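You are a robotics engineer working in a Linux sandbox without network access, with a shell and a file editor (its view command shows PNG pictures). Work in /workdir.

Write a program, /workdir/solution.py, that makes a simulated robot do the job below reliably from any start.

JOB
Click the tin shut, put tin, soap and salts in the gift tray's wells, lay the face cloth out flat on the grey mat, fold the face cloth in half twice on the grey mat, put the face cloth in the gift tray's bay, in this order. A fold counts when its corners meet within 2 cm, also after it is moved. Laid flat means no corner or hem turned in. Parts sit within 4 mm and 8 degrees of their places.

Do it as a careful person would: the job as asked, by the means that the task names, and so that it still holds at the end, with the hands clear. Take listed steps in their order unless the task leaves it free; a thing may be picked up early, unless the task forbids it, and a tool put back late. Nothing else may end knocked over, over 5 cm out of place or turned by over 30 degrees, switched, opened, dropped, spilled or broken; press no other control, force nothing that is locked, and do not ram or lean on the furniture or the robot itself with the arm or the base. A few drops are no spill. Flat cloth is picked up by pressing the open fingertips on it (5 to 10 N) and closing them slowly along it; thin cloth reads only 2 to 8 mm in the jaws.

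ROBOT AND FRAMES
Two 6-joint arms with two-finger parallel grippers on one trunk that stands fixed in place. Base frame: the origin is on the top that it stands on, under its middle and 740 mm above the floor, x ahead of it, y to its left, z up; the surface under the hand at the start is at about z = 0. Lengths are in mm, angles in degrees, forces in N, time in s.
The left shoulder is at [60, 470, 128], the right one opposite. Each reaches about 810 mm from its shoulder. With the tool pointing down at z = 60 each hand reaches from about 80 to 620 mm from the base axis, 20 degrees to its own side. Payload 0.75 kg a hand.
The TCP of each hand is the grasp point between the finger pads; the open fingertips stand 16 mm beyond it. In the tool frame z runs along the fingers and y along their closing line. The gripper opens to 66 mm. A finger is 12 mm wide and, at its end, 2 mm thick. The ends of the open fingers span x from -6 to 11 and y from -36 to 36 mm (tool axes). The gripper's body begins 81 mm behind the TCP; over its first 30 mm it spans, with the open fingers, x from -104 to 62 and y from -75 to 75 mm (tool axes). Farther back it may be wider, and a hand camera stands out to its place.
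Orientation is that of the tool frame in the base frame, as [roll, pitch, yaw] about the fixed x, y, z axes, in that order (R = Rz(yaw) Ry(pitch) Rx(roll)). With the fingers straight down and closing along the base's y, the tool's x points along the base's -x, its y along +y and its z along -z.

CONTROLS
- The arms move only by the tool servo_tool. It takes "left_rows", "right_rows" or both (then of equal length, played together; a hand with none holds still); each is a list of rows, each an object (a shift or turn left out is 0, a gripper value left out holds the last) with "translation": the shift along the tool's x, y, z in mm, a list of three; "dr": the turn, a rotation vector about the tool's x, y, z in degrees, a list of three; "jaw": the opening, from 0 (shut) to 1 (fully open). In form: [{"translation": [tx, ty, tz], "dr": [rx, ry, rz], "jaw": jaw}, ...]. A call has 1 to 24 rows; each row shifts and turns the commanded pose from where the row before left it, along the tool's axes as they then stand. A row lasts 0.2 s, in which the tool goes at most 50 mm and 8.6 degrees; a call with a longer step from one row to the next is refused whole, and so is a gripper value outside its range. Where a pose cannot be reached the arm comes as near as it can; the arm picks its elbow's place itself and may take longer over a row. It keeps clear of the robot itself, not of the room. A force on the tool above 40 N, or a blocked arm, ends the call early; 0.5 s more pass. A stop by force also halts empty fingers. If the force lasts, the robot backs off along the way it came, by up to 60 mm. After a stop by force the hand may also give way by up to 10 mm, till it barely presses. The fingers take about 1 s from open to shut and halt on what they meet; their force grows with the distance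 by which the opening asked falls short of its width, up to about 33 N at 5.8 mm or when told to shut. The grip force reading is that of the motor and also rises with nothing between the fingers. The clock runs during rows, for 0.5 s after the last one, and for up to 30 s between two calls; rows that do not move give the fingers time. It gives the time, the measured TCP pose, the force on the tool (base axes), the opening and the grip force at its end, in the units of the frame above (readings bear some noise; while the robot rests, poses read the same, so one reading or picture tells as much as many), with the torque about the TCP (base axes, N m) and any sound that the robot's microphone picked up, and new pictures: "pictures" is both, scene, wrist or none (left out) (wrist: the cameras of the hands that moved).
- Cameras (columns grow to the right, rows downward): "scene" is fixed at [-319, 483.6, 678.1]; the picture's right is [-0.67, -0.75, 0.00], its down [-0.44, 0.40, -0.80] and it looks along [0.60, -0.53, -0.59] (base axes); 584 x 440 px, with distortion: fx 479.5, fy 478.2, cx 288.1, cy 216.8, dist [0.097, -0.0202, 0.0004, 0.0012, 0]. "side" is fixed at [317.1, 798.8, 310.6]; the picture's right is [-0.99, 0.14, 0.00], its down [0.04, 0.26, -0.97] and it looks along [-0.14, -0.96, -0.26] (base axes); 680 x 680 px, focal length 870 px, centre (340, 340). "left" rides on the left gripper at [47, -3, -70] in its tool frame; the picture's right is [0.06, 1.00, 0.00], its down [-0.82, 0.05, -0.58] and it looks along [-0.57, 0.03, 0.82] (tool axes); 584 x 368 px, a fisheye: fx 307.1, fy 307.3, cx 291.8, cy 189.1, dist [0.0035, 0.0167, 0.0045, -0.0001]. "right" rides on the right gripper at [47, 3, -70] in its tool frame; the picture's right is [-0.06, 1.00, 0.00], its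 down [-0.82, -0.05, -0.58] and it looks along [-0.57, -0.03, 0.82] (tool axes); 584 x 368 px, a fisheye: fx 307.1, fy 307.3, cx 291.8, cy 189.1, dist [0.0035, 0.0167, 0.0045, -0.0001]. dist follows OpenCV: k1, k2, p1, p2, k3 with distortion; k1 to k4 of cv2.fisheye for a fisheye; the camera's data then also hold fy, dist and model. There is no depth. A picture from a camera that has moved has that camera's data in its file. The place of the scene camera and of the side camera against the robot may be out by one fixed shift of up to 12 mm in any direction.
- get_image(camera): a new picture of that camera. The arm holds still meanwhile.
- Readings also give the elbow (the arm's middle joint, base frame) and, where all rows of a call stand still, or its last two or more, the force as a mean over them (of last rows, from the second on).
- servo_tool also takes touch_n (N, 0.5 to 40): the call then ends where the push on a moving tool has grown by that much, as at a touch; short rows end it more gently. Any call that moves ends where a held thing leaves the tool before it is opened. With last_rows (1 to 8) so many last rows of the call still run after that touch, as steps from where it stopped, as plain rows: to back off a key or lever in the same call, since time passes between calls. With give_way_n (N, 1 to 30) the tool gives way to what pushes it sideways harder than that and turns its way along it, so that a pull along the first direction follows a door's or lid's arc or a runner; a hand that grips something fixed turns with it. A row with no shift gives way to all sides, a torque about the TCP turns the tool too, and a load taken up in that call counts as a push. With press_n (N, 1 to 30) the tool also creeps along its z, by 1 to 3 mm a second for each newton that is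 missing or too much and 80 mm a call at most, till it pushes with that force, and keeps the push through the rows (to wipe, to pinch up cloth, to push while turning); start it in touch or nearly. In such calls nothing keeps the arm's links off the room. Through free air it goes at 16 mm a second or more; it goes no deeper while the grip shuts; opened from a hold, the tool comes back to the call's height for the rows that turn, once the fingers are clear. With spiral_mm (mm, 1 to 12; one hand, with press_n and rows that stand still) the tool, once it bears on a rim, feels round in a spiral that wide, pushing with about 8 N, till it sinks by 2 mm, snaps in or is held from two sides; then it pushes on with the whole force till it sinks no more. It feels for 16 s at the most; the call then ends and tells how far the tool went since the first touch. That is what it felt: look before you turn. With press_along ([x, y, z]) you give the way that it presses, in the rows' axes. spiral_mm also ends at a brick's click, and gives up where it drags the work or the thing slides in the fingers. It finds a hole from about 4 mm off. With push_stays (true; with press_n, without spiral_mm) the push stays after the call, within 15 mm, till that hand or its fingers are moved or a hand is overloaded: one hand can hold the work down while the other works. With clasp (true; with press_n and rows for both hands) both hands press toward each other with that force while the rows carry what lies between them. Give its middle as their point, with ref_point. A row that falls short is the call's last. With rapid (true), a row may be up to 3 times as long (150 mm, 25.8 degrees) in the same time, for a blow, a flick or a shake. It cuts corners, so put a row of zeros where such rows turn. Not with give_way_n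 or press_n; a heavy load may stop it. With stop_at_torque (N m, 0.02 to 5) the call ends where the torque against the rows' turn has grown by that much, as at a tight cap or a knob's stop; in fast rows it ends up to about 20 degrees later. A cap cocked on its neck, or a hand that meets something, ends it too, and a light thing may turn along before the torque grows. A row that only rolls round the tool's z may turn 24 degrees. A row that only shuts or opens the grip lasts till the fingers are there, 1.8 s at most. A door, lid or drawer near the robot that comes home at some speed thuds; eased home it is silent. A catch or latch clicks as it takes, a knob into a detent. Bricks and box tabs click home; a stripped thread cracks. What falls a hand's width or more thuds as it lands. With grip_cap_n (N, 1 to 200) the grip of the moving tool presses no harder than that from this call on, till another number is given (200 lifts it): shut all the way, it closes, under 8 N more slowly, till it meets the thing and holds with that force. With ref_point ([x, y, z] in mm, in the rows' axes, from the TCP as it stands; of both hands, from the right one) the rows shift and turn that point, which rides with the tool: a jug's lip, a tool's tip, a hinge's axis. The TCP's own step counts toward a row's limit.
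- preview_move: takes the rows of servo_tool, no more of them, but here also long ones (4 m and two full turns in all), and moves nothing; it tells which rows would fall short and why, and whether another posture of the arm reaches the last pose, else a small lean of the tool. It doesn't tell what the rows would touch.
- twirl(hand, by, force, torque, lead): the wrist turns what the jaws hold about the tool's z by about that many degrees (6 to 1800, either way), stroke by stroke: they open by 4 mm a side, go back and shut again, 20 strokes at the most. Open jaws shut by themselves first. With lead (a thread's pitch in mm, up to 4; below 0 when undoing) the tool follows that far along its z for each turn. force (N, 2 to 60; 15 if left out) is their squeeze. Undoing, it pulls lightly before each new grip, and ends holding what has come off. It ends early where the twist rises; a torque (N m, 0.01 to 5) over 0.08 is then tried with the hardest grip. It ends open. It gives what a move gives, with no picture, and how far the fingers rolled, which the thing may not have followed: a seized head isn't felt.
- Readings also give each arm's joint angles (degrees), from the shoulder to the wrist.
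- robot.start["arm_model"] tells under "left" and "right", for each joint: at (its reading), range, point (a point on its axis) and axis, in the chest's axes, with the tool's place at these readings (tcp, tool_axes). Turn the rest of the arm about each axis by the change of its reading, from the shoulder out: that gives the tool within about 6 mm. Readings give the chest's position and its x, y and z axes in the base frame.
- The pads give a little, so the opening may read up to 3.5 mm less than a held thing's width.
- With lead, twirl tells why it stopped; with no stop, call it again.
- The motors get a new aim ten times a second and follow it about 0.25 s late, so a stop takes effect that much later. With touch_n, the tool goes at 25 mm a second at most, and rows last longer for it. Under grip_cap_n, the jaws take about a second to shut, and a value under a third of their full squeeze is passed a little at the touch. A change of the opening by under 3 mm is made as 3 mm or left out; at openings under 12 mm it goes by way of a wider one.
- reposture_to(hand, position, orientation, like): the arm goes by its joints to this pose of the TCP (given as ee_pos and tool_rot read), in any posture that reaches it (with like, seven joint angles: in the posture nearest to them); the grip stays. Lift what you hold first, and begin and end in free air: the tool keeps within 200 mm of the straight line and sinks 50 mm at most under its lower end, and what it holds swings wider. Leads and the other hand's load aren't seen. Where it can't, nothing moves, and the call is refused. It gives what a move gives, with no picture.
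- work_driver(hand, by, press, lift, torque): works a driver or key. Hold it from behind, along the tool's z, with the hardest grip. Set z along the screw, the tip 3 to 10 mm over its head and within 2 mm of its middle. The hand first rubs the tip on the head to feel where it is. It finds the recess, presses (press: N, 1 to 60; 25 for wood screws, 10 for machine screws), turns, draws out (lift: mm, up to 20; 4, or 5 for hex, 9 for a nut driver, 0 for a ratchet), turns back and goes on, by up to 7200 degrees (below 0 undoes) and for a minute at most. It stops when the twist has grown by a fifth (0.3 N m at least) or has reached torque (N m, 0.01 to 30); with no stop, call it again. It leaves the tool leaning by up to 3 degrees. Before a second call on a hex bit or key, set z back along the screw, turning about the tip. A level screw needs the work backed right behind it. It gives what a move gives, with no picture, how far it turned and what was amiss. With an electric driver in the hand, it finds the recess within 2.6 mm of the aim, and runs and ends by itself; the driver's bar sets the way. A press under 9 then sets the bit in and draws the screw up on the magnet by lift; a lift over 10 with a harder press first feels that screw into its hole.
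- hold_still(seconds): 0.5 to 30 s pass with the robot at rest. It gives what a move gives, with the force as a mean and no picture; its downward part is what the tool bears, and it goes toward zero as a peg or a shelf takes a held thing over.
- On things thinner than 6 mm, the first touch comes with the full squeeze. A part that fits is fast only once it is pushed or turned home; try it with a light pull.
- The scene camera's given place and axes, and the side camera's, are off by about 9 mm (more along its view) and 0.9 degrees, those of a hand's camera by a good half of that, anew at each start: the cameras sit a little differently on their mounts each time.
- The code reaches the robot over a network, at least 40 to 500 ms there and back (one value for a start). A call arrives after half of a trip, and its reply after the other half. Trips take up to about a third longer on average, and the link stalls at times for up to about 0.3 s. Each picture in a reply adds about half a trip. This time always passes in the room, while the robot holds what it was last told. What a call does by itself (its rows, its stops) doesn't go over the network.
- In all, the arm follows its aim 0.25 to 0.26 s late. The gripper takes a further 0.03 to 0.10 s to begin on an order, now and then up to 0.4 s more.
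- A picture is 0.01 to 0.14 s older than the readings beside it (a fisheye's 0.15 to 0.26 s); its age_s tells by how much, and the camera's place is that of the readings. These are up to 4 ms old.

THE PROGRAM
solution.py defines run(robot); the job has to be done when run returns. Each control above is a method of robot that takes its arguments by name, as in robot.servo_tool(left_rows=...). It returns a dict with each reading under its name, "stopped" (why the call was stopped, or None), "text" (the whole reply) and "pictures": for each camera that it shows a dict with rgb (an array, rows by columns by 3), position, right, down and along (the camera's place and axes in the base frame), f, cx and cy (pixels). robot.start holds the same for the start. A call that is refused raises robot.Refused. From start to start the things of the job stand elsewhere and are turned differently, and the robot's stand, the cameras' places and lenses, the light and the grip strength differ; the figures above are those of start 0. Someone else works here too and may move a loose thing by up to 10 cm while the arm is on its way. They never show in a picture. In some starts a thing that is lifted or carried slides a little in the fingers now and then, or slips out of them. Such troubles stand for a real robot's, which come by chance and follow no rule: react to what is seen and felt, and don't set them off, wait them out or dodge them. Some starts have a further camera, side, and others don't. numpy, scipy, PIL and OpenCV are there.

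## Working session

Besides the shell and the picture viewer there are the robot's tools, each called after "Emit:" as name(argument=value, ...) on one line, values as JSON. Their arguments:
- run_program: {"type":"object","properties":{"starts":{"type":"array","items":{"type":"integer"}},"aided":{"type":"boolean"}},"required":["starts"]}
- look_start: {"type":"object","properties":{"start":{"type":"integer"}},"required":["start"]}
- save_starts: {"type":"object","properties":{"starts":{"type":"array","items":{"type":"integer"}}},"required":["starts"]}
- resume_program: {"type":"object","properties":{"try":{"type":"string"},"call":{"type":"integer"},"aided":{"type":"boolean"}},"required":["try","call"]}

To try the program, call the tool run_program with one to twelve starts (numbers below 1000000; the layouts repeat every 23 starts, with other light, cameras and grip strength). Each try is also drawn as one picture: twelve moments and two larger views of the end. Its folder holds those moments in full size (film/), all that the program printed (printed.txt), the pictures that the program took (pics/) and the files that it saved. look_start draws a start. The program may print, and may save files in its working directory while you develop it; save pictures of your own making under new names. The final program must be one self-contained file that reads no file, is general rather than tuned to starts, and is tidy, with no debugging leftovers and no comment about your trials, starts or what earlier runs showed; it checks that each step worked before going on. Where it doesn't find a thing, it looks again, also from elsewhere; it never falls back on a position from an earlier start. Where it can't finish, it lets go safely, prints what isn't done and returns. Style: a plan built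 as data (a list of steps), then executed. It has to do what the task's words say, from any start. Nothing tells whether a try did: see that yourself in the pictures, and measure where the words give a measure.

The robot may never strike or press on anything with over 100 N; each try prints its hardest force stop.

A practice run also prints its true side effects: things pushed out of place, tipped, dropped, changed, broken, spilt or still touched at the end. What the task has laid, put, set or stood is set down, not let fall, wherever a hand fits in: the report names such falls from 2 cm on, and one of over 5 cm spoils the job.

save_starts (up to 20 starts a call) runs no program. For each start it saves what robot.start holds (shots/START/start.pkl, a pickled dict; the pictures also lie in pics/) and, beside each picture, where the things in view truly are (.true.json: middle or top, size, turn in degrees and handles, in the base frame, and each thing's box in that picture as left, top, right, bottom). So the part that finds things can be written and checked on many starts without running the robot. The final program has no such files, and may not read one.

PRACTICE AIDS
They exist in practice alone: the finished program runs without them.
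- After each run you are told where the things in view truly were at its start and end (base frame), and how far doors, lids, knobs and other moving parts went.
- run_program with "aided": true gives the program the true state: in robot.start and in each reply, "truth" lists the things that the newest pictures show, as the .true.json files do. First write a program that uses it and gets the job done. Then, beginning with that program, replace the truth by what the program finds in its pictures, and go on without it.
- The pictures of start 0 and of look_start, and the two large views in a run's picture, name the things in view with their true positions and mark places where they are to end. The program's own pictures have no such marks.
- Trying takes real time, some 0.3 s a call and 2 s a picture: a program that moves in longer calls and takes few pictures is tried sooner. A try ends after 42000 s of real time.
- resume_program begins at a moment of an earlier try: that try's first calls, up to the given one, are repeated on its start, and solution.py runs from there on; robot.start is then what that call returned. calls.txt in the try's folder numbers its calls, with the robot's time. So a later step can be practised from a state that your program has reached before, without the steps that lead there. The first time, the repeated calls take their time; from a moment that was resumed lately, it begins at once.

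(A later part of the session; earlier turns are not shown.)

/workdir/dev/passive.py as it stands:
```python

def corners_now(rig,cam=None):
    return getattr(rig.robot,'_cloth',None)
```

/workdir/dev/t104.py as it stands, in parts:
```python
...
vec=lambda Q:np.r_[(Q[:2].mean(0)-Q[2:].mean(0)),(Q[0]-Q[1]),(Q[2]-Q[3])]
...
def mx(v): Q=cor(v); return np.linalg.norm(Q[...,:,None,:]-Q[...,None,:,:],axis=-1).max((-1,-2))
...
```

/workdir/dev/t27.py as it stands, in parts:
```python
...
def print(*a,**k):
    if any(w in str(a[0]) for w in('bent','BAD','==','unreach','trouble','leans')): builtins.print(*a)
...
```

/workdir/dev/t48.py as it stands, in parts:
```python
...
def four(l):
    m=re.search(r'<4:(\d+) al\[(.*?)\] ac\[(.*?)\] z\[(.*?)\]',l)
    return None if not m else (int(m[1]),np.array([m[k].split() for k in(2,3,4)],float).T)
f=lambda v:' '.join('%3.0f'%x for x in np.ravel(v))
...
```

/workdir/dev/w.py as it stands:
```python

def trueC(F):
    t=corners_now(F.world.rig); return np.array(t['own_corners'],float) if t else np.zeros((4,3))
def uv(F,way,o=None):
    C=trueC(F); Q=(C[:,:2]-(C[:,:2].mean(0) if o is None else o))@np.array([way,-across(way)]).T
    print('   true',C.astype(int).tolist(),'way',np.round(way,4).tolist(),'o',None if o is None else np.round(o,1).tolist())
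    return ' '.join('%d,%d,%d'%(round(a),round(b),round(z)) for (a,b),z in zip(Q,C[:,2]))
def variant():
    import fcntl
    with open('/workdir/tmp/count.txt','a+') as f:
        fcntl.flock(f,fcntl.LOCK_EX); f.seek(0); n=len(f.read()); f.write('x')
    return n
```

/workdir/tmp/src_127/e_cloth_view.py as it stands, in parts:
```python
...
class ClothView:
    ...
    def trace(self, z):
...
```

```bash
cd /workdir; cat > dev/t135.py <<'E'
exec(open('/workdir/dev/t104.py').read().split('if __name__')[0])
for r in map(int,sys.argv[1:]):
    for d in sorted(glob.glob('/workdir/runs/%03d_*'%r)):
        T=[l[1:].strip() for l in open(d+'/trace.txt') if l.startswith('!')]
        row=d[-12:]
        for tag in('wiped','stroked','stack','bay'):
            l=[four(l) for l in T if l.startswith(tag)]
            if l and l[-1]: v=vec(l[-1][1][:,:2]); row+=' |'+f(v)+' %4.1f'%mx(v)
        print(row)
E
python3 dev/t135.py 126 127 140; grep '^!' runs/140_start796/trace.txt | cut -c1-220 | tail -42
```

```text
126_start760 | -7   4  -5   2   7   9 13.0 | -6   2  -6   2   6  10 12.2 | -8   2  -7   2   6   9 14.0 |-10   4 -13   0   6   9 19.0
126_start761 |  1   8 -19  -2   5   6 19.1 |  2   8 -17  -6   4   6 18.4 |  2   8 -18  -3   5   6 18.4 | -1   7 -17  -7   5   1 18.4
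126_start762 | -5   3 -13   5   7   5 15.3 | -4   2 -14   3   6   6 14.3 | -4   2 -14   3   6   6 14.3 | -6  -3 -16   1  10  -7 19.0
126_start763 |  2   7 -15   1   2   7 15.0 |  2   8 -15   0   2   8 15.6
126_start764 |-11  -1  -9   5   7  11 19.4 | -9  -4  -8   0   6  12 18.9 |-10  -3  -9   1   6  11 18.8 |-10  -4 -11   1   8   8 20.2
126_start765 | -1   4 -11  12   7   8 16.3 | -1   4 -12  11   6   8 16.3 | -1   4 -11  11   7   8 15.6 | -4   5 -14   9   8   3 17.0
126_start766 | -4   6 -15   3   6   8 15.3 | -4   6 -15   3   6   8 15.3 | -4   6 -16   2   6   8 16.1 | -5   4 -15   0   7   2 16.3
126_start767 | -2   9 -16   1   4   7 16.0 | -2   8 -15   0   4   7 15.0 | -3   9 -15   1   5   7 15.3 | -2   8 -16  -5  10  -2 16.8
126_start768 | -7  -2  -9   4   7   8 15.5 | -8  -3 -11   3   6   9 17.1 | -7  -3  -9   3   7   9 16.2 |-10  -2 -12   2   3   4 18.2
126_start769 | -7  -2 -15   4   7  11 18.7 | -6  -4 -14   2   6  11 17.9 | -6  -2 -14   2   6  11 17.5 | -4  -4 -14  -2   6  13 17.8
126_start770 | -4   4 -14   6   5   8 15.2 | -4   4 -14   6   5   8 15.2
126_start776 | -3   5 -11   9   7  11 15.8 | -3   4 -11   8   7  11 14.9 | -2   5 -12   9   7  11 15.8 | -7  -0 -13  10   5   9 16.4
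127_start777 | -2   2 -12   6   6   8 13.4 | -2   2 -11   3   6   8 11.4 | -2   0 -12   4   6   8 12.6 | -1  -0 -15   6  17  -7 18.4
127_start778 |  0   4 -14   3   5   8 14.3 |  1   3 -14   1   4   9 14.0 |  1   2 -13   2   5   9 13.2 | -2   0 -16  -1  11  -2 16.0
127_start779 | -1   5 -11   7   7   9 13.3 |  0   4 -12   4   8   9 12.6 |  0   4 -12   4   8   8 12.6 |  0   4 -12   2   8   5 12.2
127_start780 | -2   7  -8  17   7   5 18.8 | -2   6  -8  14   7   6 16.1 | -2   6  -8  13   8   6 15.3 |  0   4 -12  11  12  -2 16.3
127_start781 | -2  16 -15  20   8   8 30.4 | -0  14 -14  16   7   7 26.3 | -1  16 -15  18   7   7 28.4 | -1  13 -17  15  15  -1 27.0
127_start782 | 14   0 -13   1   2   2 22.0 | 16  -0 -12  -2   2   3 23.1 | 16   0 -12  -2   2   3 23.2 | 20   0 -13  -3   4   0 28.1
127_start783 | -1   5 -13   3   7   7 13.3 | -2   4 -14   1   6   8 14.0 | -2   5 -12   3   5   7 12.4 | -4   2 -16  -2   6   1 16.1
127_start784 | 10  -2 -14  -2   3   4 19.0 | 12  -2 -12  -7   3   4 19.2 | 10  -2 -14  -4   4   4 19.1 | 12   2 -14  -4  13   4 25.7
127_start785 | -3  -4  -9   6   7  10 12.5 | -2  -4  -8   4   7   9 12.2 | -2  -4  -9   4   6  10 12.2 |  0 -11 -12   3  16  -3 19.8
127_start786 |  0   4 -15   2   6  12 15.1 |  0   4 -16   1   4  12 16.0 |  1   4 -15   2   7  10 15.1 | -1   4 -17  -2   9  10 17.1
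127_start787 | -4  -2  -8   4  12  14 18.4 | -3  -4  -7   4  11  15 18.6 | -2  -3  -8   5  12  15 19.2 | -1   0  -9   4  11  16 19.4
127_start788 | -2  -2 -12   6   6   7 13.4 | -1  -2 -11   3   5   8 11.4 | -1  -2 -11   4   5   8 11.7 | -4  -4 -14   4   7   3 15.3
140_start789 | -2   4 -16   2   5   8 16.1 | -2   3 -15   2   4   8 15.1 | -2   4 -15   2   4   8 15.1 | -5   6 -15  -4   5   6 15.5
140_start790 |  6   2 -13   0   4   4 15.5 |  6   2 -14  -3   2   4 14.9 |  6   2 -14  -3   3   4 14.9 |  4  -0 -14  -9   8  -2 16.6
140_start791 | -6  -2 -12   0   7  12 17.0 | -5  -2 -12   0   6  12 16.1 | -6  -2 -12   1   7  12 16.6 | -2   0 -12  -8   4  10 14.4
140_start792 |  0   4 -10   6   6  10 12.2 | -0   2 -11   3   6  10 11.7 | -0   3 -11   5   6   9 12.1 | -4   8 -14   0   5  10 15.3
140_start793 | -2   6 -10   4   3   7 12.5 | -2   4 -10   0   4   8 10.0 | -2   4 -10   2   3   8 10.8 | -8   4 -14   0   4   7 17.0
140_start794 | 10   3 -13   3   4   5 19.4 | 12   2 -12   1   4   6 20.6 | 11   1 -13   3   3   5 19.1 | 17  -0 -13   3  15  -6 31.4
140_start795 | -1   5 -11   9   5  11 15.5 | -2   4 -10   4   3  11 12.1 | -1   4 -11   6   3  10 13.0 | -3   7 -13   5   5  13 17.5
140_start796 |-11   6 -25   9   9  16 28.2 |-11   1 -27  -1   5  19 28.5 |-10   3 -27   5  10  17 29.2 | -2  -0 -26   5  24   8 27.1
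140_start797 | -4  -1  -5   9   8  11 13.6 | -4  -2  -4  10   8  10 13.4 | -4  -1  -5  11   8   9 12.5 | -2  -6  -8   6  10   8 13.3
140_start798 | -3   6 -19   0   5   6 19.0 | -3   6 -18  -1   4   8 18.0 | -2   5 -17  -1   4   7 17.0 | -4   4 -16  -8   8   6 17.9
140_start799 | -0   2 -11   0   8  15 17.0 | -0   2 -11   0   8  15 17.0 |  0   1 -10  -1   8  15 17.0 |  2  -2 -10  -5   2  16 16.1
140_start800 | -5  -2 -15   3   7  10 16.8 | -5  -4 -15   1   5  10 17.0 | -5  -4 -15   2   5   9 16.6 | -0  -5 -14  -5   5  13 17.2
!  plan 63 [(20, 45, 4), (0, 45, 8)] -14,-276,3 -279,-266,4 -280,11,3 -2,0,4
!  corner [-3.6 -4.5]
!  corner [-3.4  2.8]
!  took [4.2, 7.7] [array([-4., -6.,  6.]), array([-4.,  2.,  4.])] -27,-270,3 -270,-259,6 -265,0,7 -27,9,4
!  taut [array([413.5, -44.5,   8.2]), array([ 382.2, -260. ,   11.3])] -6,-267,3 -252,-257,14 -244,5,10 -6,12,4
!  corner [0.8 9.8]
!  corner [-8.1 17.8]
!  apex ['41.5', '40.3'] -7,-277,3 -170,-273,104 -159,-5,98 -7,1,4
!  down [array([2., 1., 1.]), array([ 1., -0.,  1.])] -7,-277,3 -58,-263,38 -64,-2,35 -6,1,4
!  open -7,-277,3 -18,-251,50 -32,1,40 -6,1,5
!  done -7,-277,3 4,-262,14 -24,9,15 -6,1,5 <0.52 [ 22 272  22 278]>
!  strip [285. 141. 285. 140.] 9.4
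!  lined [  0. -59.] [  1. -55.] <0.53 [ 21 272  22 279]>
!  strip [285. 141. 285. 138.] 9.9
!  plan 10 [(0, 45, 20)] -288,17,3 -273,7,14 -1,19,15 -10,1,5
!  corner [-2.7 -1.9]
!  retilt [-4]
!  took [6.1] [array([3., 2., 5.])] -272,29,6 -276,23,39 -23,13,15 -32,-5,5
!  taut [array([ 181.1, -312.8,   17.1])] -252,27,13 -244,21,54 2,12,15 -8,-6,5
!  corner [-4.5 -1.7]
!  apex ['39.6'] -149,31,103 -123,29,135 2,15,15 -8,-3,5
!  down [array([ 1., -0.,  0.])] -52,36,44 -29,7,42 2,14,14 -8,-3,5
!  open -43,23,38 -7,10,33 2,14,14 -8,-3,5
!  done -34,18,26 0,7,14 2,14,9 -8,-3,5 <4:36 al[-24   9  12   2] ac[  9  -2   5 -12] z[26 14  9  5] top46>
!  wiped -15,22,22 10,13,14 13,19,9 4,3,5 <4:27 al[-18   7  10   1] ac[  8  -1   5 -11] z[22 14  9  5] top42>
!  square [140. 140. 139. 137.] 4.4
!  lines 0.102
!  stroked <4:29 al[-20   8   8   3] ac[  0   1   9 -10] z[21 14  9  4] top39> [189. -35.]
!  stroked <4:28 al[-19   8   8   3] ac[  0   1   9 -10] z[21 14  9  4] top39> [189. -35.]
!  square [139. 138. 142. 140.] 3.5
!  slid 80 <4:29 al[-19   8  10   0] ac[  4  -1   7 -10] z[21 14  9  5] top39>
!  square [139. 138. 143. 138.] 4.4
!  stack [ 218. -113.] -61 [ 8. -9.] <4:29 al[-19   8  10   0] ac[  4  -1   7 -10] z[21 14  9  5] top39>
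!  under 0.6 55.0 [ 0. -5.] [[28.0, 6.0, 10.0, 5.0], [-7.0, 8.0, 15.0, -4.0]]
!  took 8.5 [18. 37. 25.  7.] LOSS [-1. -1.  3. 22.]
!  hang 8.2 <4:25 al[-8  6 10 -8] ac[-8  4 10 -6] z[223 238 225 210] top238> [ 350.  191.  223. -169.    3.  -13.] [ 323.  322.   19. -169.    3.  -13.]
!  laid 8.6 <4:25 al[-6  4  6 -4] ac[-10   5  12  -8] z[46 62 50 32] top62>
!  free <4:28 al[-14  12  13 -11] ac[ 2 -3  4 -4] z[26 16 11  9] top38>
!  bay <4:28 al[-14  12  13 -11] ac[ 2 -3  4 -4] z[26 16 11  9] top38> [-4. 13.]
!  tray off [ -2.7 -36.7] 146.4
!  tray off [ 0.9 -1.4] 145.8
!  square [138. 132. 145. 136.] 2.8
```

```bash
cd /workdir; for f in 128 131 132 133; do echo "== $f"; cat dev/t$f.py; done; cat dev/e40.py dev/x40.sh; cat tmp/var.py
```

```text
== 128
exec(open('/workdir/dev/t104.py').read().split('if __name__')[0])
K={71:(8.2,-1.4,37),76:(8.2,-3.4,37),83:(8.2,-3.4,37),84:(8.2,-3.4,37),94:(7.6,-3.4,37),96:(7.1,-1.6,41),104:(7.2,-2.2,41),126:(7.2,-2.2,41),127:(7.5,-3.4,36),74:(7.1,-1.6,41),81:(8.2,-3.4,37)}
nums=lambda s:np.array(re.findall(r'-?\d+\.?\d*',s),float)
def load(runs):
    R=[]
    for r in runs:
        for d in sorted(glob.glob('/workdir/runs/%03d_*'%r)):
            T=[l[1:].strip() for l in open(d+'/trace.txt') if l.startswith('!')]
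            w=[i for i,l in enumerate(T) if l.startswith('wiped') and four(l)]
            if not w: continue
            w=w[0]; pl=[i for i in range(w) if T[i].startswith('plan')]
            if len(pl)<2: continue
            S=T[pl[-1]:w+1]; g=lambda t,S=S:[l for l in S if l.startswith(t)]
            try:
                o=dict(run=r,start=int(d.split('start')[1]),v=vec(four(T[w])[1][:,:2]),mx=four(T[w])[0],z0=four(T[w])[1][0,2])
                o['strip']=nums([l for l in T[:pl[-1]] if l.startswith('strip')][-1])
                o['square']=nums([l for l in T[w:] if l.startswith('square')][0])
                o['draw']=nums(S[0])[0]; o['tilt']=nums(S[0])[1:4]; o['P']=q(S[0].split(']')[-1]); o['gap']=nums(g('took')[0])[0]; o['off']=nums(g('took')[0])[1:4]; o['K']=q(g('took')[0].split(']')[-1])
                o['lack']=nums(g('apex')[0])[0]; o['A']=q(g('apex')[0].split(']')[-1]); o['D']=q(g('down')[0].split(']')[-1]); o['dn']=nums(g('down')[0])[:3]
                o['c']=[nums(l) if 'None' not in l else np.zeros(2) for l in g('corner')]; o['W']=q(T[w]); o['Tt']=q(g('taut')[0].split(']')[-1])
                R.append(o)
            except Exception as e: print(d,e)
    return R
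if __name__=='__main__':
    R=load(list(map(int,sys.argv[1].split(','))))
    for o in R:
        P=o['P']; print('%3d %3d mx%3d'%(o['run'],o['start'],o['mx']),f(o['v']),'z%2d'%o['z0'],'| s',f([P[1,0]-P[0,0],P[2,0]-P[3,0]]),'gap%5.1f lack%3.0f'%(o['gap'],o['lack']),'dr%3d'%o['draw'],f(o['tilt']),'| strip',f(o['strip']),'| sq',f(o['square']),'| dn',f(o['D'][:2,0]-o['D'][2:,0].mean()), 'K',f((o['K']-P)[:2,:2]))
== 131
import sys; sys.argv=['', '71,74,76,81,83,84,94,96,104,126,127,140']
s=open('/workdir/dev/t129.py').read().replace("127:(-3.4,36)}","127:(-3.4,36),140:(-3.0,38.5)}")
exec(s.split('for k,nm in')[0])
c=lambda n:X[:,names.index(n)]
p=V[:,0]+0.5*(c('flap')-38.5); t=V[:,1]-(c('aside')+3); S=c('S'); M=mx(np.c_[p,t,V[:,2:]])
b=loo([0,1,2,3,4],S)[1]; E=b[0]+(X[:,:5]-X[:,:5].mean(0))@b[1:]; E2=9.8+0.7*(c('misfit')-5.6)+0.4*(c('near')-283)
dn=np.array([o['D'][1,0]-o['D'][2:,0].mean() for o in R]); d0=np.array([o['D'][0,0]-o['D'][2:,0].mean() for o in R])
for nm,x,ed in (('S',S,(0,5.5,7.5,9.5,11.5,13.5,30)),('est',E2,(0,6.5,8,9.5,11,12.5,30)),('dn',dn,(-80,-45,-35,-25,-15,0)),('lack',c('lack'),(0,40,45,48,51,70)),('gap',c('gap'),(0,7,8,9,10,20)),('oy',c('oy'),(-9,1.5,2.5,3.5,4.5,20))):
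    print(nm)
    for a,b in zip(ed,ed[1:]):
        k=(x>a)&(x<=b); print('  %5.1f..%5.1f n%3d p %5.1f±%.1f t %5.1f±%.1f A %5.1f±%.1f %5.1f±%.1f B %4.1f %4.1f  fail %d'%(a,b,k.sum(),p[k].mean(),p[k].std(),t[k].mean(),t[k].std(),V[k,2].mean(),V[k,2].std(),V[k,3].mean(),V[k,3].std(),V[k,4].mean(),V[k,5].mean(),(M[k]>20.4).sum()))
print((M<=20.4).mean())
for i in np.flatnonzero(M>20.4): print(R[i]['run'],R[i]['start'],f(np.r_[M[i],p[i],t[i],V[i,2:]]),'S',S[i],'est %.0f'%E2[i],'lack',c('lack')[i],'gap',c('gap')[i],'dn',d0[i],dn[i],'sq',R[i]['square'])
== 132
import sys; sys.argv=['', '71,74,76,81,83,84,94,96,104,126,127,140']
s=open('/workdir/dev/t129.py').read().replace("127:(-3.4,36)}","127:(-3.4,36),140:(-3.0,38.5)}")
exec(s.split('for k,nm in')[0])
rows=[]
for o in R:
    L=open(glob.glob('/workdir/runs/%03d_start%d'%(o['run'],o['start']))[0]+'/trace.txt').read().split('\n')
    w=[i for i,l in enumerate(L) if l.startswith('!  wiped')][0]; pl=[i for i in range(w) if L[i].startswith('!  plan')][-1]
    n=nums(L[pl-1]); C=n[:12].reshape(4,3); way=n[12:14]; al=np.array([way[1],-way[0]])
    tk=[i for i in range(pl,w) if L[i].startswith('!  took')][0]; ta=[l for l in L[pl:w] if l.startswith('!  taut')][0]
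    hand=nums(ta)[:3]; G=hand[:2]+way*o['draw']; B=np.array([way,al]).T
    r=(C[:,:2]-G)@B; ax=C[3,:2]-C[0,:2]; ang=np.degrees(np.arctan2(ax@al,ax@way))
    calls=[l for l in L[pl:tk] if re.match(r'#\d+ t[\d.]+ w\d+ R',l)]; ts=[float(re.search(r't([\d.]+)',l)[1]) for l in calls]; pz=[nums(l.split('R')[1])[:6] for l in calls]
    K1=(nums(L[tk-1])[:12].reshape(4,3)[:,:2]-C[:,:2])@B
    o['g']=dict(c0w=r[0,0],c0a=r[0,1],c1w=r[1,0],c1a=r[1,1],ang=ang,hx=G[0],hy=G[1],dur=ts[-1]-ts[-2],dz=pz[-1][2]-pz[-2][2],fz=pz[-1][5],wayx=way[0]*57,z1=C[1,2]); o['K1']=K1
names+=list(R[0]['g']); X=np.c_[X,[[*o['g'].values()] for o in R]]; c=lambda n:X[:,names.index(n)]; y=c('lack'); low=y<=45
for n in names: print('%7s mean %7.1f sd %5.1f  low %7.1f  d/sd %5.2f'%(n,c(n)[~low].mean(),c(n)[~low].std(),c(n)[low].mean(),(c(n)[low].mean()-c(n)[~low].mean())/c(n).std()))
K1=np.array([o['K1'] for o in R]); print(K1[~low].mean(0).ravel(),K1[~low].std(0).ravel()); print(K1[low].mean(0).ravel(),K1[low].std(0).ravel())
for o in sorted(R,key=lambda o:o['lack'])[:30]: print(o['run'],o['start'],o['mx'],o['lack'],o['gap'],f([*o['g'].values()]),'|',f(o['K1']),'| z',f(o['K'][:2,2]))
== 133
exec(open('/workdir/dev/t132.py').read().split("for n in names: print")[0].replace("; print(dict(zip(names,X.mean(0).round(1))))",""))
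from scipy.optimize import minimize
p=V[:,0]+0.5*(c('flap')-38.5); t=V[:,1]-(c('aside')+3); M=mx(np.c_[p,t,V[:,2:]])
def logit(cols,y):
    A=np.c_[np.ones(len(y)),np.array([c(n)-c(n).mean() for n in cols]).T]
    nll=lambda b:np.sum(np.logaddexp(0,A@b)-y*(A@b))+0.5*np.sum(b[1:]**2)
    r=minimize(nll,np.zeros(A.shape[1])); H=A.T@(A*(lambda q:q*(1-q))(1/(1+np.exp(-A@r.x)))[:,None])
    print('  nll %.1f'%r.fun,' '.join('%s %.2f±%.2f'%x for x in zip(['1']+cols,r.x,np.sqrt(np.diag(np.linalg.inv(H))))))
for nm,y in (('low',low),('fail',M>19.5),('phigh',p>5)):
    print(nm,y.sum())
    for cols in (['c1w'],['c0a'],['c0w','c1w','c0a','c1a'],['c1w','c0a','SL'],['c1w','c0a','dz','fz','oz'],['misfit','near','wr','c1y','c1x']): logit(cols,y*1.)
import matplotlib

def show(F,sc,tag,C0):
    C=trueC(F); K=np.array([sc.way,across(sc.way)]).T; arm=F.left; p=arm.pose()
    tip=(p[:2]-sc.at(0)[:2])@K; D=np.c_[(C[:,:2]-sc.corner)@K,C[:,2]]
    print('! %s tip%s z%.1f F%s'%(tag,tip.round(),p[2]-sc.at(0)[2],arm.force.round()),'in',D[:,0].round().astype(int),'side',D[:,1].round().astype(int),'z',D[:,2].astype(int))
def trial(F,lean=55,gap=50,path=(),speed=55,pics=False,skim=0.5,aside=0,lay=True,back=15,press=2,steep=None,carry_lean=13,drag=0):
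    H,W,arm=F.hands,F.world,F.left; rig=W.rig; Scoop.LEAN,Scoop.GAP=lean,gap; sc=F.scoop(); side=across(sc.way)
    rig.robot.get_image(camera='scene'); C0=trueC(F); way=across(F.view.sheet.ahead); Q=rel(F,way)
    at=lambda d,s=0,h=0: shifted(sc.at(d,h),side*(s+aside))
    W.park(F.right); W.travel(arm,at(-back,0,50),height=150,jaw=gap,rest=0); rig.lower(arm,at(-back),(12,3),rest=0)
    rig.stay([arm],5,press_n=press,press_along=(-tool_frame(at(0))[2,:3]).tolist()); z=arm.pose()[2]-at(0)[2]+skim; 
    for seg in path:
        rig.go(arm,*[at(d,s,z+h) for d,s,h in seg],speed=speed,rest=2 if pics else 1,**({'pictures':'wrist'} if pics else {})); show(F,sc,'at',C0)
    Scoop.CARRYING_LEAN=carry_lean
    if steep:
        d=path[-1][-1][0]; ps=[]
        for k in np.linspace(0,1,5)[1:]:
            Scoop.LEAN=lean+(steep[0]-lean)*k; ps.append(at(d+steep[1]*k,0,z+steep[2]*k))
        rig.go(arm,*ps,speed=30,rest=1); show(F,sc,'steep',C0); lean=steep[0]
    rig.stay([arm],4,jaw=0); print('! took',arm.gap)
    C=trueC(F); T=arm.true_tool(); k=(carry(T,TIP)-C)@T[:3,2]; e=k+C0[:,:2]@sc.way-np.array([3,2,1,0])*6*math.radians(90-lean); print('! stick',k.round(),'LOSS',(e[:3].mean()-e).round(1))
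    if not lay: return
    H.carry({arm:[H.reach(arm,p) for p in sc.lift()]},90); end=shifted(sc.lift()[-1],-sc.way*30+[-20,50],13-212)
    H.carry({arm:[H.reach(arm,shifted(end,sc.way*r,z)) for r,z in [(r+drag,z) for r,z in F.LAYING]+[(0,0)]]},90); rig.stay([arm],5,jaw=FULL_GAP); H.rise([arm])
    rig.robot.get_image(camera='scene'); d=rel(F,way)-Q; print('! free d0%s d12%s d3%s'%(d[0].round(),(d[1]-d[2]).round(),d[3].round()),tell(F,way))
def rel(F,way):
    C=trueC(F); B=C[:,:2]@np.array([way,-across(way)]).T; return B-B[1:3].mean(0)
def run(robot):
    key,v=TODO[variant()]; print('! V',key); F=restore(robot,*key)
    try: trial(F,**v)
    except Trouble as e: print('! trouble',e)
ECHO=2500
ECHO=900
cd /workdir; : > tmp/count.txt; dev/build.sh dev/tell.py dev/passive.py dev/w.py dev/snap.py dev/e40.py tmp/var.py
def VARY(n):
    if n%2: Scoop.SHUTTING_LEANS=()
    return ('flat' if n%2 else 'steep',)
```

```bash
cd /workdir; python3 dev/t131.py; cat dev/t129.py
```

```text
140
{'misfit': np.float64(5.6), 'near': np.float64(283.0), 'far': np.float64(284.8), 'wl': np.float64(139.9), 'wr': np.float64(138.8), 'lack': np.float64(47.8), 'gap': np.float64(8.4), 'draw': np.float64(12.2), 'et': np.float64(6.4), 'ox': np.float64(1.4), 'oy': np.float64(3.0), 'oz': np.float64(5.0), 'c1x': np.float64(-2.9), 'c1y': np.float64(-2.0), 'c2x': np.float64(-5.0), 'c2y': np.float64(-9.2), 'flap': np.float64(38.4), 'aside': np.float64(-2.7), 'S': np.float64(9.7), 'SL': np.float64(6.1)}
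S
    0.0..  5.5 n  7 p   0.0±6.5 t   2.0±1.6 A -16.3±2.3   2.0±2.1 B  2.3  3.6  fail 2
    5.5..  7.5 n 25 p   1.6±5.4 t   3.4±3.5 A -14.7±2.1   2.3±4.9 B  4.0  5.3  fail 2
    7.5..  9.5 n 26 p  -2.8±2.7 t   2.7±3.6 A -12.8±3.5   4.8±2.5 B  6.1  8.7  fail 2
    9.5.. 11.5 n 48 p  -4.8±2.7 t   2.5±4.3 A -11.5±4.1   6.4±4.4 B  6.7  8.7  fail 6
   11.5.. 13.5 n 23 p  -4.7±3.7 t   2.6±4.8 A -10.7±3.5   7.7±4.9 B  7.6  9.6  fail 3
   13.5.. 30.0 n 11 p  -3.1±2.9 t   3.3±4.1 A -10.2±5.4   9.2±4.8 B  8.9 13.0  fail 3
est
    0.0..  6.5 n 11 p   2.1±7.2 t   2.0±3.6 A -14.4±2.7   4.4±6.6 B  3.1  4.6  fail 3
    6.5..  8.0 n 24 p  -1.5±4.6 t   3.1±3.1 A -14.2±3.9   3.8±4.4 B  4.5  5.9  fail 2
    8.0..  9.5 n 23 p  -2.4±4.1 t   2.4±3.3 A -12.7±2.9   5.0±4.7 B  5.6  7.2  fail 1
    9.5.. 11.0 n 44 p  -3.8±3.2 t   3.4±4.1 A -11.4±3.8   6.9±4.0 B  6.9  9.0  fail 6
   11.0.. 12.5 n 23 p  -4.7±3.6 t   1.1±4.0 A -11.6±3.9   4.6±3.7 B  7.2  9.9  fail 2
   12.5.. 30.0 n 15 p  -4.2±2.9 t   4.1±5.4 A -10.9±5.4   8.0±5.5 B  8.6 11.9  fail 4
dn
  -80.0..-45.0 n 18 p   2.8±6.2 t   3.1±3.9 A -14.1±1.9   1.9±2.2 B  3.7  5.3  fail 3
  -45.0..-35.0 n 24 p  -1.7±3.9 t   4.9±4.6 A -16.1±3.1   4.0±5.2 B  5.0  6.3  fail 5
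  -35.0..-25.0 n 15 p  -3.4±3.1 t   4.3±3.8 A -12.9±5.0   5.9±4.6 B  6.5  9.1  fail 2
  -25.0..-15.0 n 45 p  -4.2±2.8 t   1.1±2.9 A -10.9±2.8   6.1±4.1 B  7.2  9.6  fail 4
  -15.0..  0.0 n 38 p  -4.6±3.4 t   2.5±4.1 A -10.5±4.0   7.7±4.9 B  6.9  9.1  fail 4
lack
    0.0.. 40.0 n 13 p  -4.7±2.7 t   7.9±4.6 A -15.2±4.3   7.7±4.6 B  7.8 10.0  fail 7
   40.0.. 45.0 n 13 p  -5.4±4.8 t   3.0±5.9 A  -9.3±5.5  12.0±7.2 B  8.3  8.1  fail 5
   45.0.. 48.0 n 30 p  -4.7±2.7 t   0.8±2.9 A -11.3±4.1   6.9±4.2 B  7.1  9.3  fail 2
   48.0.. 51.0 n 57 p  -1.8±4.3 t   2.4±3.3 A -12.6±3.2   4.3±3.4 B  5.5  8.1  fail 3
   51.0.. 70.0 n 27 p  -1.1±5.3 t   3.0±2.8 A -13.0±2.9   2.7±2.1 B  4.9  6.9  fail 1
gap
    0.0..  7.0 n 15 p  -4.9±3.9 t   3.0±4.5 A -13.2±4.7   6.5±5.2 B  7.0  9.3  fail 4
    7.0..  8.0 n 39 p  -1.9±5.3 t   2.4±3.4 A -11.8±3.9   5.8±5.2 B  5.8  7.7  fail 4
    8.0..  9.0 n 46 p  -2.6±3.2 t   2.3±3.4 A -11.5±3.0   5.1±4.0 B  6.2  8.6  fail 1
    9.0.. 10.0 n 23 p  -4.4±4.6 t   2.7±5.2 A -11.5±4.4   7.1±5.5 B  6.9  8.5  fail 5
   10.0.. 20.0 n 17 p  -2.3±4.6 t   4.7±4.0 A -16.0±3.2   3.6±3.0 B  5.5  7.8  fail 4
oy
   -9.0..  1.5 n 18 p  -5.1±4.1 t   3.3±5.1 A -10.8±3.9   8.9±5.1 B  7.1  8.4  fail 4
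    1.5..  2.5 n 38 p  -4.5±4.0 t   1.6±4.2 A -11.9±4.2   6.2±4.5 B  6.8  8.9  fail 7
    2.5..  3.5 n 33 p  -2.3±4.7 t   2.4±4.0 A -11.7±3.9   4.8±3.4 B  6.6  8.6  fail 1
    3.5..  4.5 n 28 p  -2.6±2.9 t   3.1±2.4 A -13.3±4.3   4.9±3.9 B  5.6  8.2  fail 3
    4.5.. 20.0 n 23 p   0.2±4.7 t   4.2±3.9 A -13.9±2.6   4.0±6.1 B  4.7  6.9  fail 3
0.8714285714285714
74 368  23  -7   7 -22   7   5  12 S 8.0 est 10 lack 45.1 gap 10.9 dn -50.0 -35.0 sq [143.  140.  147.  134.    4.1]
74 380  24 -10  -5  -3  24   8  -2 S 11.0 est 8 lack 40.2 gap 7.8 dn -50.5 -10.5 sq [140.  151.  146.  143.   10.4]
76 407  22  -5   3 -21   5   2   3 S 3.0 est 6 lack 49.1 gap 7.5 dn -55.0 -39.0 sq [137.  136.  154.  142.    3.3]
76 413  21  -6   9 -19   7   7   7 S 11.0 est 10 lack 37.6 gap 10.6 dn -47.5 -42.5 sq [144.  140.  144.  136.    5.7]
81 429  22  -7   2 -22   2   7  12 S 11.0 est 12 lack 50.6 gap 9.1 dn -56.0 -9.0 sq [138.  136.  148.  138.    3.3]
81 451  22  -2  11 -12   9   9  11 S 14.0 est 13 lack 37.2 gap 8.3 dn -36.5 -11.5 sq [141. 141. 146. 135.   6.]
81 459  26  -6   4 -13  22   8   4 S 6.0 est 6 lack 46.3 gap 10.0 dn -35.0 -22.0 sq [141. 146. 146. 141.   5.]
83 502  31  -6  17 -21  17   9   5 S 13.0 est 14 lack 41.2 gap 9.2 dn -48.0 -39.0 sq [150.  135.  149.  136.    9.7]
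84 527  24  -7  10 -19  12   6   7 S 10.0 est 8 lack 39.2 gap 6.7 dn -44.5 -30.5 sq [146. 136. 145. 140.   7.]
84 550  22  -1   7  -6  21  10  10 S 15.0 est 13 lack 40.7 gap 7.6 dn -43.0 -13.0 sq [142.  139.  145.  136.    4.3]
94 527  21 -13  -2  -6  14  10   9 S 13.0 est 12 lack 43.6 gap 7.5 dn -45.5 -17.5 sq [140.  141.  146.  138.   10.1]
94 601  21 -13  -2  -7  14   8  10 S 12.0 est 10 lack 40.6 gap 6.5 dn -46.0 -21.0 sq [139.  141.  147.  140.    9.7]
94 703  21  -0  10 -12  10   9  12 S 11.0 est 10 lack 39.5 gap 6.0 dn -30.5 -15.5 sq [143.  136.  147.  137.    4.9]
96 626  22  -5  14 -16   7  10   7 S 9.0 est 11 lack 35.1 gap 10.1 dn -65.0 -46.0 sq [145.  150.  142.  134.   13.7]
104 727  23  12  -6 -15  -1   5   3 S 6.0 est 6 lack 50.3 gap 10.4 dn -63.0 -56.0 sq [141.  140.  151.  141.    3.3]
127 781  31  -3  16 -15  20   8   8 S 11.0 est 10 lack 38.0 gap 9.3 dn -40.0 -35.0 sq [145.  135.  146.  138.    7.6]
127 782  21  13   1 -13   1   2   2 S 3.0 est 7 lack 52.1 gap 9.8 dn -56.0 -47.0 sq [141.  136.  154.  142.    1.8]
140 796  28 -11   6 -25   9   9  16 S 15.0 est 14 lack 39.6 gap 6.1 dn -49.0 -26.0 sq [140.  140.  139.  137.    4.4]
exec(open('/workdir/dev/t128.py').read().split("if __name__=='__main__':\n    R=load")[0])
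import subprocess
K={71:(-1.4,37),74:(-1.6,41),76:(-3.4,37),81:(-3.4,37),83:(-3.4,37),84:(-3.4,37),94:(-3.4,37),96:(-1.6,41),104:(-2.2,41),126:(-2.2,41),127:(-3.4,36)}
R=[o for o in load(list(map(int,sys.argv[1].split(',')))) if o['mx']<40]
def feats(o):
    s=o['strip']; P=o['P']; c=o['c']
    return dict(misfit=min(s[4],12),near=s[2],far=s[0],wl=s[1],wr=s[3],lack=o['lack'],gap=o['gap'],draw=o['draw'],et=o['tilt'][2],ox=o['off'][0],oy=o['off'][1],oz=o['off'][2],c1x=c[0][0],c1y=c[0][1],c2x=c[1][0],c2y=c[1][1],flap=K[o['run']][1],aside=K[o['run']][0],S=P[1,0]-P[0,0],SL=P[2,0]-P[3,0])
F=[feats(o) for o in R]; names=list(F[0]); X=np.array([[x[n] for n in names] for x in F]); V=np.array([o['v'] for o in R]); print(len(X)); print(dict(zip(names,X.mean(0).round(1))))
def loo(cols,y):
    A=np.c_[np.ones(len(y)),X[:,cols]-X[:,cols].mean(0)]; H=A@np.linalg.pinv(A); b=np.linalg.pinv(A)@y
    return np.sqrt(np.mean(((y-A@b)/(1-np.diag(H)))**2)),b
for k,nm in enumerate('p t A_al A_ac B_al B_ac'.split()):
  for pool in (range(len(names)-2),range(len(names))):
    y=V[:,k]; cols=[]; best=y.std(); out='%s sd %.1f:'%(nm,best)
    while len(cols)<5:
        e,c=min((loo(cols+[c],y)[0],c) for c in pool if c not in cols)
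        if e>best-0.03: break
        best=e; cols.append(c); out+=' %s(%.1f)'%(names[c],e)
    print(out,loo(cols,y)[1].round(2).tolist())
y=X[:,-2]; print('S',y.std(),loo([0,1],y),loo([0,1,2,3,4],y))
```

```bash
cd /workdir; cat dev/snap.py dev/e28.py dev/w.py dev/build.sh; cat dev/t134.py; grep -n "def variant" -A8 dev/*.py | head -20; cat src/e_cloth_view.py
```

```text
def snap(F,tag):
    import pickle
    W,P=F.world,F.packer; names={TRAY:'TRAY',MAT:'MAT',LID:'LID',TIN:'TIN',SHUT_TIN:'SHUT_TIN',SOAP:'SOAP',SALTS:'SALTS'}
    pickle.dump(dict(n=W.rig.robot.n,arms=[a.__dict__ for a in W.arms],W={names[k]:v for k,v in W.places.items()},P={names[k]:v for k,v in P.places.items()},
        seated=[names[k] for k in P.seated],F={k:v for k,v in F.__dict__.items() if v is None or isinstance(v,(np.ndarray,float,int))},
        view=None if F.view is None else {k:v for k,v in F.view.__dict__.items() if k!='camera'}),open('snap_%s.pkl'%tag,'wb'))
    print('   snap',tag,W.rig.robot.n)
def restore(robot,run,s,tag):
    import pickle
    d=pickle.load(open('/workdir/runs/%03d_start%d/snap_%s.pkl'%(run,s,tag),'rb')); rig=Rig.__new__(Rig); rig.robot,rig.reply,rig.snaps=robot,robot.start,0
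    rig.left,rig.right=Arm.__new__(Arm),Arm.__new__(Arm)
    for a,x in zip((rig.left,rig.right),d['arms']): a.__dict__=x; a.update(robot.start)
    W=World(rig); g=globals(); W.places={g[k]:v for k,v in d['W'].items()}; P=Packer(W); P.places={g[k]:v for k,v in d['P'].items()}; P.seated={g[k] for k in d['seated']}
    F=Folder(W,P); F.__dict__.update(d['F'])
    if d['view']: F.view=ClothView.__new__(ClothView); F.view.__dict__=d['view']
    return F

_plan=plan
def plan(W):
    steps=_plan(W); F=steps[6].action.__self__; n=variant(); print('! V',n,*VARY(n)); out=[]
    for k,name in ((6,'lay_flat'),(7,'fold_once'),(8,'fold_twice'),(9,'neaten'),(10,'bring_out'),(11,'pack')):
        def wrapped(k=k,f=getattr(F,name)):
            snap(F,str(k)); print('! step',f.__name__[:3],'%.0f'%W.rig.reply['time_s']) if k==6 else 0; f()
        setattr(F,name,wrapped); steps[k]=steps[k]._replace(action=wrapped)
    return steps
VARY=lambda n:()
ECHO=0

def trueC(F):
    t=corners_now(F.world.rig); return np.array(t['own_corners'],float) if t else np.zeros((4,3))
def uv(F,way,o=None):
    C=trueC(F); Q=(C[:,:2]-(C[:,:2].mean(0) if o is None else o))@np.array([way,-across(way)]).T
    print('   true',C.astype(int).tolist(),'way',np.round(way,4).tolist(),'o',None if o is None else np.round(o,1).tolist())
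    return ' '.join('%d,%d,%d'%(round(a),round(b),round(z)) for (a,b),z in zip(Q,C[:,2]))
def variant():
    import fcntl
    with open('/workdir/tmp/count.txt','a+') as f:
        fcntl.flock(f,fcntl.LOCK_EX); f.seek(0); n=len(f.read()); f.write('x')
    return n
#!/bin/bash
# usage: build.sh [experiment file]   (with logging wrapper)
cd /workdir
if [ -n "$1" ]; then cat src/[a-y]_*.py dev/cals.py "$@" dev/logwrap.py > solution.py; else cat src/[a-z]_*.py dev/logwrap.py > solution.py; fi
python3 -c "import ast;ast.parse(open('solution.py').read())"
import sys,re,glob,cv2,numpy as np
ims=[]
for s in sys.argv[1:]:
    L=open('/workdir/runs/'+s+'/trace.txt').read().split('\n')
    pl=[i for i,l in enumerate(L) if l.startswith('!  plan')][1]
    n=sum(1 for l in L[:pl] if l.startswith('#') and re.search(r"\[('left', )?'right'\]",l))
    P=sorted(glob.glob('/workdir/runs/'+s+'/pics/*_right.png'))[1:]
    im=cv2.imread(P[n]); cv2.putText(im,s,(5,20),0,0.6,(0,255,255),2); ims.append(im)
cv2.imwrite('/workdir/tmp/m.png',np.vstack([np.hstack(ims[i:i+3]) for i in range(0,len(ims),3)]))
dev/e32.py:5:def variant():
dev/e32.py-6-    if _N[0] is None: _N[0]=_variant()
dev/e32.py-7-    return _N[0]
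dev/e32.py-8-VARIANTS=[('soft',dict(cap=6)),('rev',dict(rel='press')),('pin',dict(pin=24,rel='pin',BITE=17,gap=60))]
dev/e32.py-9-VARY=lambda n:(VARIANTS[n%len(VARIANTS)][0],)
dev/e32.py-10-def pack(self):
dev/e32.py-11-    v=dict(cap=None,rel='base',pin=0,gap=66,lean=0,push=0,speed=90,pause=0,endz=0); v.update(VARIANTS[variant()%len(VARIANTS)][1])
dev/e32.py-12-    vars(self).update({k:x for k,x in v.items() if k.isupper()})
dev/e32.py-13-    hands, arm, square = self.hands, self.left, self.view.sheet; rig=hands.rig; gap=v['gap']
--
dev/e37.py:4:def variant():
dev/e37.py-5-    if _N[0] is None: _N[0]=_variant()
dev/e37.py-6-    return _N[0]
dev/e37.py-7-
dev/e37.py-8-VARY=lambda n:(VARIANTS[n%len(VARIANTS)][0],)
dev/e37.py-9-def pack(self):
dev/e37.py-10-    v=dict(lean=0,mix=1.0,share=None,speed=90,inset=31,swing=13,pause=3,endz=0,tray=True); v.update(VARIANTS[variant()%len(VARIANTS)][1])
dev/e37.py-11-    vars(self).update({k:x for k,x in v.items() if k.isupper()})
dev/e37.py-12-    hands, arm, square = self.hands, self.left, self.view.sheet; rig=hands.rig
--


# ---------------------------------------------------------------- the cloth in pictures

CLOTH_SIDE, CLOTH_HEIGHT, LAYER = 280.0, 3.0, 6.0


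def fit_line(points):
    """A point on the best line, its direction (first point to last) and the points' scatter."""
    middle = points.mean(0)
    _, spread, axes = np.linalg.svd(points - middle, full_matrices=False)
    return middle, axes[0] * np.sign(axes[0] @ (points[-1] - points[0])), spread[1] / math.sqrt(len(points))


def meeting(point_a, way_a, point_b, way_b):
    return point_a + way_a * ((point_b - point_a) @ across(way_b)) / (way_a @ across(way_b) + 1e-9)


class Corner:
    """A corner of the cloth's outline; `flaw` is small for a true corner that lies flat."""

    def __init__(self, point, inward, angle, flaw):
        self.point, self.inward, self.angle, self.flaw = point, inward, angle, flaw

    def inside(self, depth):
        return self.point + depth * heading(self.inward)


def outside_polygon(points, polygon):
    """How far each point lies outside a polygon; below 0 inside it."""
    polygon = np.asarray(polygon, np.float32)
    return np.array([-cv2.pointPolygonTest(polygon, (float(x), float(y)), True) for x, y in points])


class Sheet:
    """The four-sided figure that fits an outline where it is `shown`. Its corners: far right, far left, near left,
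    near right."""

    def __init__(self, outline, shown=slice(None)):
        corners = cv2.boxPoints(cv2.minAreaRect(outline.astype(np.float32))).astype(float)
        corners = np.array(sorted(corners, key=lambda corner: (bearing(corner - corners.mean(0)) + 90) % 360))
        for reach in (16, 6, 4):
            lines = [self.edge(outline[shown], a, b, reach) for a, b in zip(corners, np.roll(corners, -1, 0))]
            corners = np.array([meeting(*lines[k - 1], *lines[k]) for k in range(4)])
        self.corners, self.middle = corners, corners.mean(0)
        self.sides = norm(np.roll(corners, -1, 0) - corners)
        self.ahead = unit(corners[0] + corners[1] - corners[2] - corners[3])
        self.size = np.array([self.sides[1::2].mean(), self.sides[::2].mean()])
        self.misfit = max(np.abs(outside_polygon(outline[shown], corners)).max(initial=0),
                          outside_polygon(corners, outline).max() - 2)

    @staticmethod
    def edge(outline, start, end, reach):
        way = unit(end - start)
        share = (outline - start) @ way / norm(end - start)
        near = (np.abs((outline - start) @ across(way)) < reach) & (np.abs(share - 0.5) < 0.44)
        return fit_line(outline[near][np.argsort(share[near])])[:2] if near.sum() > 12 else (start, way)

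    def corner(self, index):
        return Corner(self.corners[index], bearing(self.middle - self.corners[index]), 90.0, 0.0)

    def from_open_corner(self, offsets):
        """Points at these distances ahead and to the right of the near left corner."""
        return self.corners[2] + np.asarray(offsets) @ unit(self.corners[[1, 3]] - self.corners[2])


class ClothView:
    """The cloth's outline on the table, anticlockwise in steps of 2 mm, from one picture."""

    STEP = 2.0

    def __init__(self, camera, z=CLOTH_HEIGHT, surely=False):
        self.camera, self.clear = camera, clear_mask(camera.rgb, 3, surely)
        self.outline, self.open = np.zeros((0, 2)), np.zeros(0, bool)
        red, green, blue = np.moveaxis(cv2.GaussianBlur(camera.rgb, (0, 0), 0.8).astype(int), -1, 0)
        pink, glare = cloth_mask(camera.rgb), (red > 240) & (blue > 185) & (green - blue < 24)
        labels, _ = ndimage.label(pink | glare)
        patches = []
        for label in np.flatnonzero(np.bincount(labels[pink], minlength=1) > 300):
            pixels = np.argwhere(pink & (labels == label))[:, ::-1]
            middle = camera.on_plane(pixels.mean(0), z)
            if -120 < middle[0] < 620 and abs(middle[1]) < 750:
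                patches.append((labels == label) & hull_mask(pixels, pink.shape))
        self.mask = ndimage.binary_fill_holes(max(patches, key=np.sum)) if patches else None
        if patches:
            self.trace(z)

    def trace(self, z):
        fine = cv2.resize(cv2.GaussianBlur(self.mask.astype(np.float32), (0, 0), 0.6), None, fx=3, fy=3)
        contours, _ = cv2.findContours((fine > 0.5).astype(np.uint8), cv2.RETR_EXTERNAL, cv2.CHAIN_APPROX_NONE)
        pixels = ndimage.gaussian_filter1d((max(contours, key=len)[:, 0] - 1) / 3, 2, axis=0, mode="wrap")
        points = self.camera.on_plane(pixels, z)[:, :2]
        free = sample(self.clear.astype(np.uint8), pixels, 0) > 0
        if cv2.contourArea(points.astype(np.float32), True) < 0:
            points, free = points[::-1], free[::-1]
        along = np.r_[0, np.cumsum(np.minimum(norm(np.diff(points, axis=0)), 10))]
        marks = np.arange(0, along[-1], self.STEP)
        self.outline = np.stack([np.interp(marks, along, values) for values in points.T], -1)
        self.open = np.interp(marks, along, free) > 0.99

    @property
    def whole(self):
        return len(self.open) > 0 and self.open.mean() > 0.99

    @property
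    def sheet(self):
        return Sheet(self.outline, ndimage.minimum_filter1d(self.open, 11, mode="wrap"))

    @property
    def area(self):
        return cv2.contourArea(self.outline.astype(np.float32)) if len(self.outline) else 0.0

    @property
    def middle(self):
        moments = cv2.moments(self.outline.astype(np.float32))
        return np.array([moments["m10"], moments["m01"]]) / moments["m00"]

    def front(self, way, depth):
        """The point `depth` inside the outline, straight that way from its middle."""
        ray = self.middle + np.outer(np.arange(0, 260, 2.0), way)
        return ray[max(np.flatnonzero(outside_polygon(ray, self.outline) < -depth), default=0)]

    def corner_near(self, corner, legs, reach=45.0):
        """The corner expected near that point, whose two edges run about along `legs`; None if it does not show."""
        if not len(self.outline):
            return None
        normals = across(unit(np.roll(self.outline, -2, 0) - np.roll(self.outline, 2, 0)))
        ways = unit(legs)
        edges = [self.outline[self.open & (normals @ other > 0.85)] for other in ways[::-1]]
        shifts = np.arange(-reach, reach + 1, 3.0)
        best = (0.0, None)
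        for angle in range(-16, 17, 2):
            axes = ways @ turn([0, 0, angle])[:2, :2].T
            votes = []
            for edge, order, length in zip(edges, (1, -1), norm(legs)):
                along, off = ((edge - corner) @ np.linalg.inv(axes[::order])).T
                within = (along > shifts[:, None] + 12) & (along < shifts[:, None] + length)
                votes.append(within @ np.exp(-((off[:, None] - shifts) / 3) ** 2))
            score = votes[0] * votes[1].T
            if score.max() > best[0]:
                best = (score.max(), corner + shifts[list(np.unravel_index(score.argmax(), score.shape))] @ axes, axes)
        if best[0] < 40:
            return None
        _, corner, axes = best
        lines = []
        for edge, way, length in zip(edges, axes, norm(legs)):
            along = (edge - corner) @ way
            near = (np.abs((edge - corner) @ across(way)) < 4) & (along > 0) & (along < length)
            points = edge[near][np.argsort(along[near])]
            lines.append(fit_line(points)[:2] if np.ptp(along[near]) > 35 else (points.mean(0), way))
        return meeting(*lines[0], *lines[1])

    def dog_eared(self):
        """Whether a corner is rolled back over the twice-folded cloth: its edges cast lines of shadow on the top."""
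        spots = self.sheet.from_open_corner(np.mgrid[25:121, 35:126].T)
        pixels = self.camera.pixels(raised(spots.reshape(-1, 2), 5 * LAYER))
        shade, clear = (sample(image.astype(np.float32), pixels).reshape(spots.shape[:2])
                        for image in (self.camera.rgb[..., 1], self.clear))
        shade = ndimage.gaussian_filter(np.log(shade + 10), 1.5)
        lines = (ndimage.grey_closing(shade, 17) - shade) * (ndimage.minimum_filter(clear, 9) > 0.99)
        print("!  lines %.3f" % np.percentile(lines[8:-8, 8:-8], 98))  # DEBUG
        return np.percentile(lines[8:-8, 8:-8], 98) > 0.2

    def full_square(self):
        """The corners of the square that the cloth would cover if it lay open."""
        best = (-1.0, None)
        for angle in range(90):
            axes = np.array([heading(angle), heading(angle + 90)])
            local = self.outline @ axes.T
            ends = np.array([np.percentile(local, 2, 0) + CLOTH_SIDE / 2, np.percentile(local, 98, 0) - CLOTH_SIDE / 2])
            for x, y in np.ndindex(2, 2):
                centre = np.array([ends[x, 0], ends[y, 1]])
                score = np.exp(-(outside_box(local, centre, (CLOTH_SIDE, CLOTH_SIDE)) / 4) ** 2).sum()
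                if score > best[0]:
                    best = (score, box_corners(centre, (CLOTH_SIDE, CLOTH_SIDE)) @ axes)
        return best[1]

    def corners(self, leg=34):
        """The outline's sharp corners, the best first."""
        count, far, near = len(self.outline), round(leg / self.STEP), 3
        if count < 4 * far:
            return []
        before, after = (unit(np.roll(self.outline, shift, 0) - self.outline) for shift in (7, -7))
        bend = np.where((across(after) * before).sum(1) > 0, (before * after).sum(1), -1)
        found = []
        for index in np.flatnonzero((bend > -0.62) & (bend == ndimage.maximum_filter1d(bend, 13, mode="wrap"))):
            legs = [(index + way * np.arange(near, far + 1)) % count for way in (-1, 1)]
            if not self.open[(index + np.arange(-10, 11)) % count].all():
                continue
            legs = [leg[np.logical_and.accumulate(self.open[leg])] for leg in legs]
            (point_a, way_a, scatter_a), (point_b, way_b, scatter_b) = (fit_line(self.outline[leg]) for leg in legs)
            point = meeting(point_a, way_a, point_b, way_b)
            angle = math.degrees(math.acos(np.clip(way_a @ way_b, -1, 1)))
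            flaw = abs(angle - 90) / 10 + scatter_a + scatter_b + norm(self.outline - point).min() / 2
            found.append(Corner(point, bearing(way_a + way_b), angle, flaw))
        return sorted(found, key=lambda corner: corner.flaw)
```

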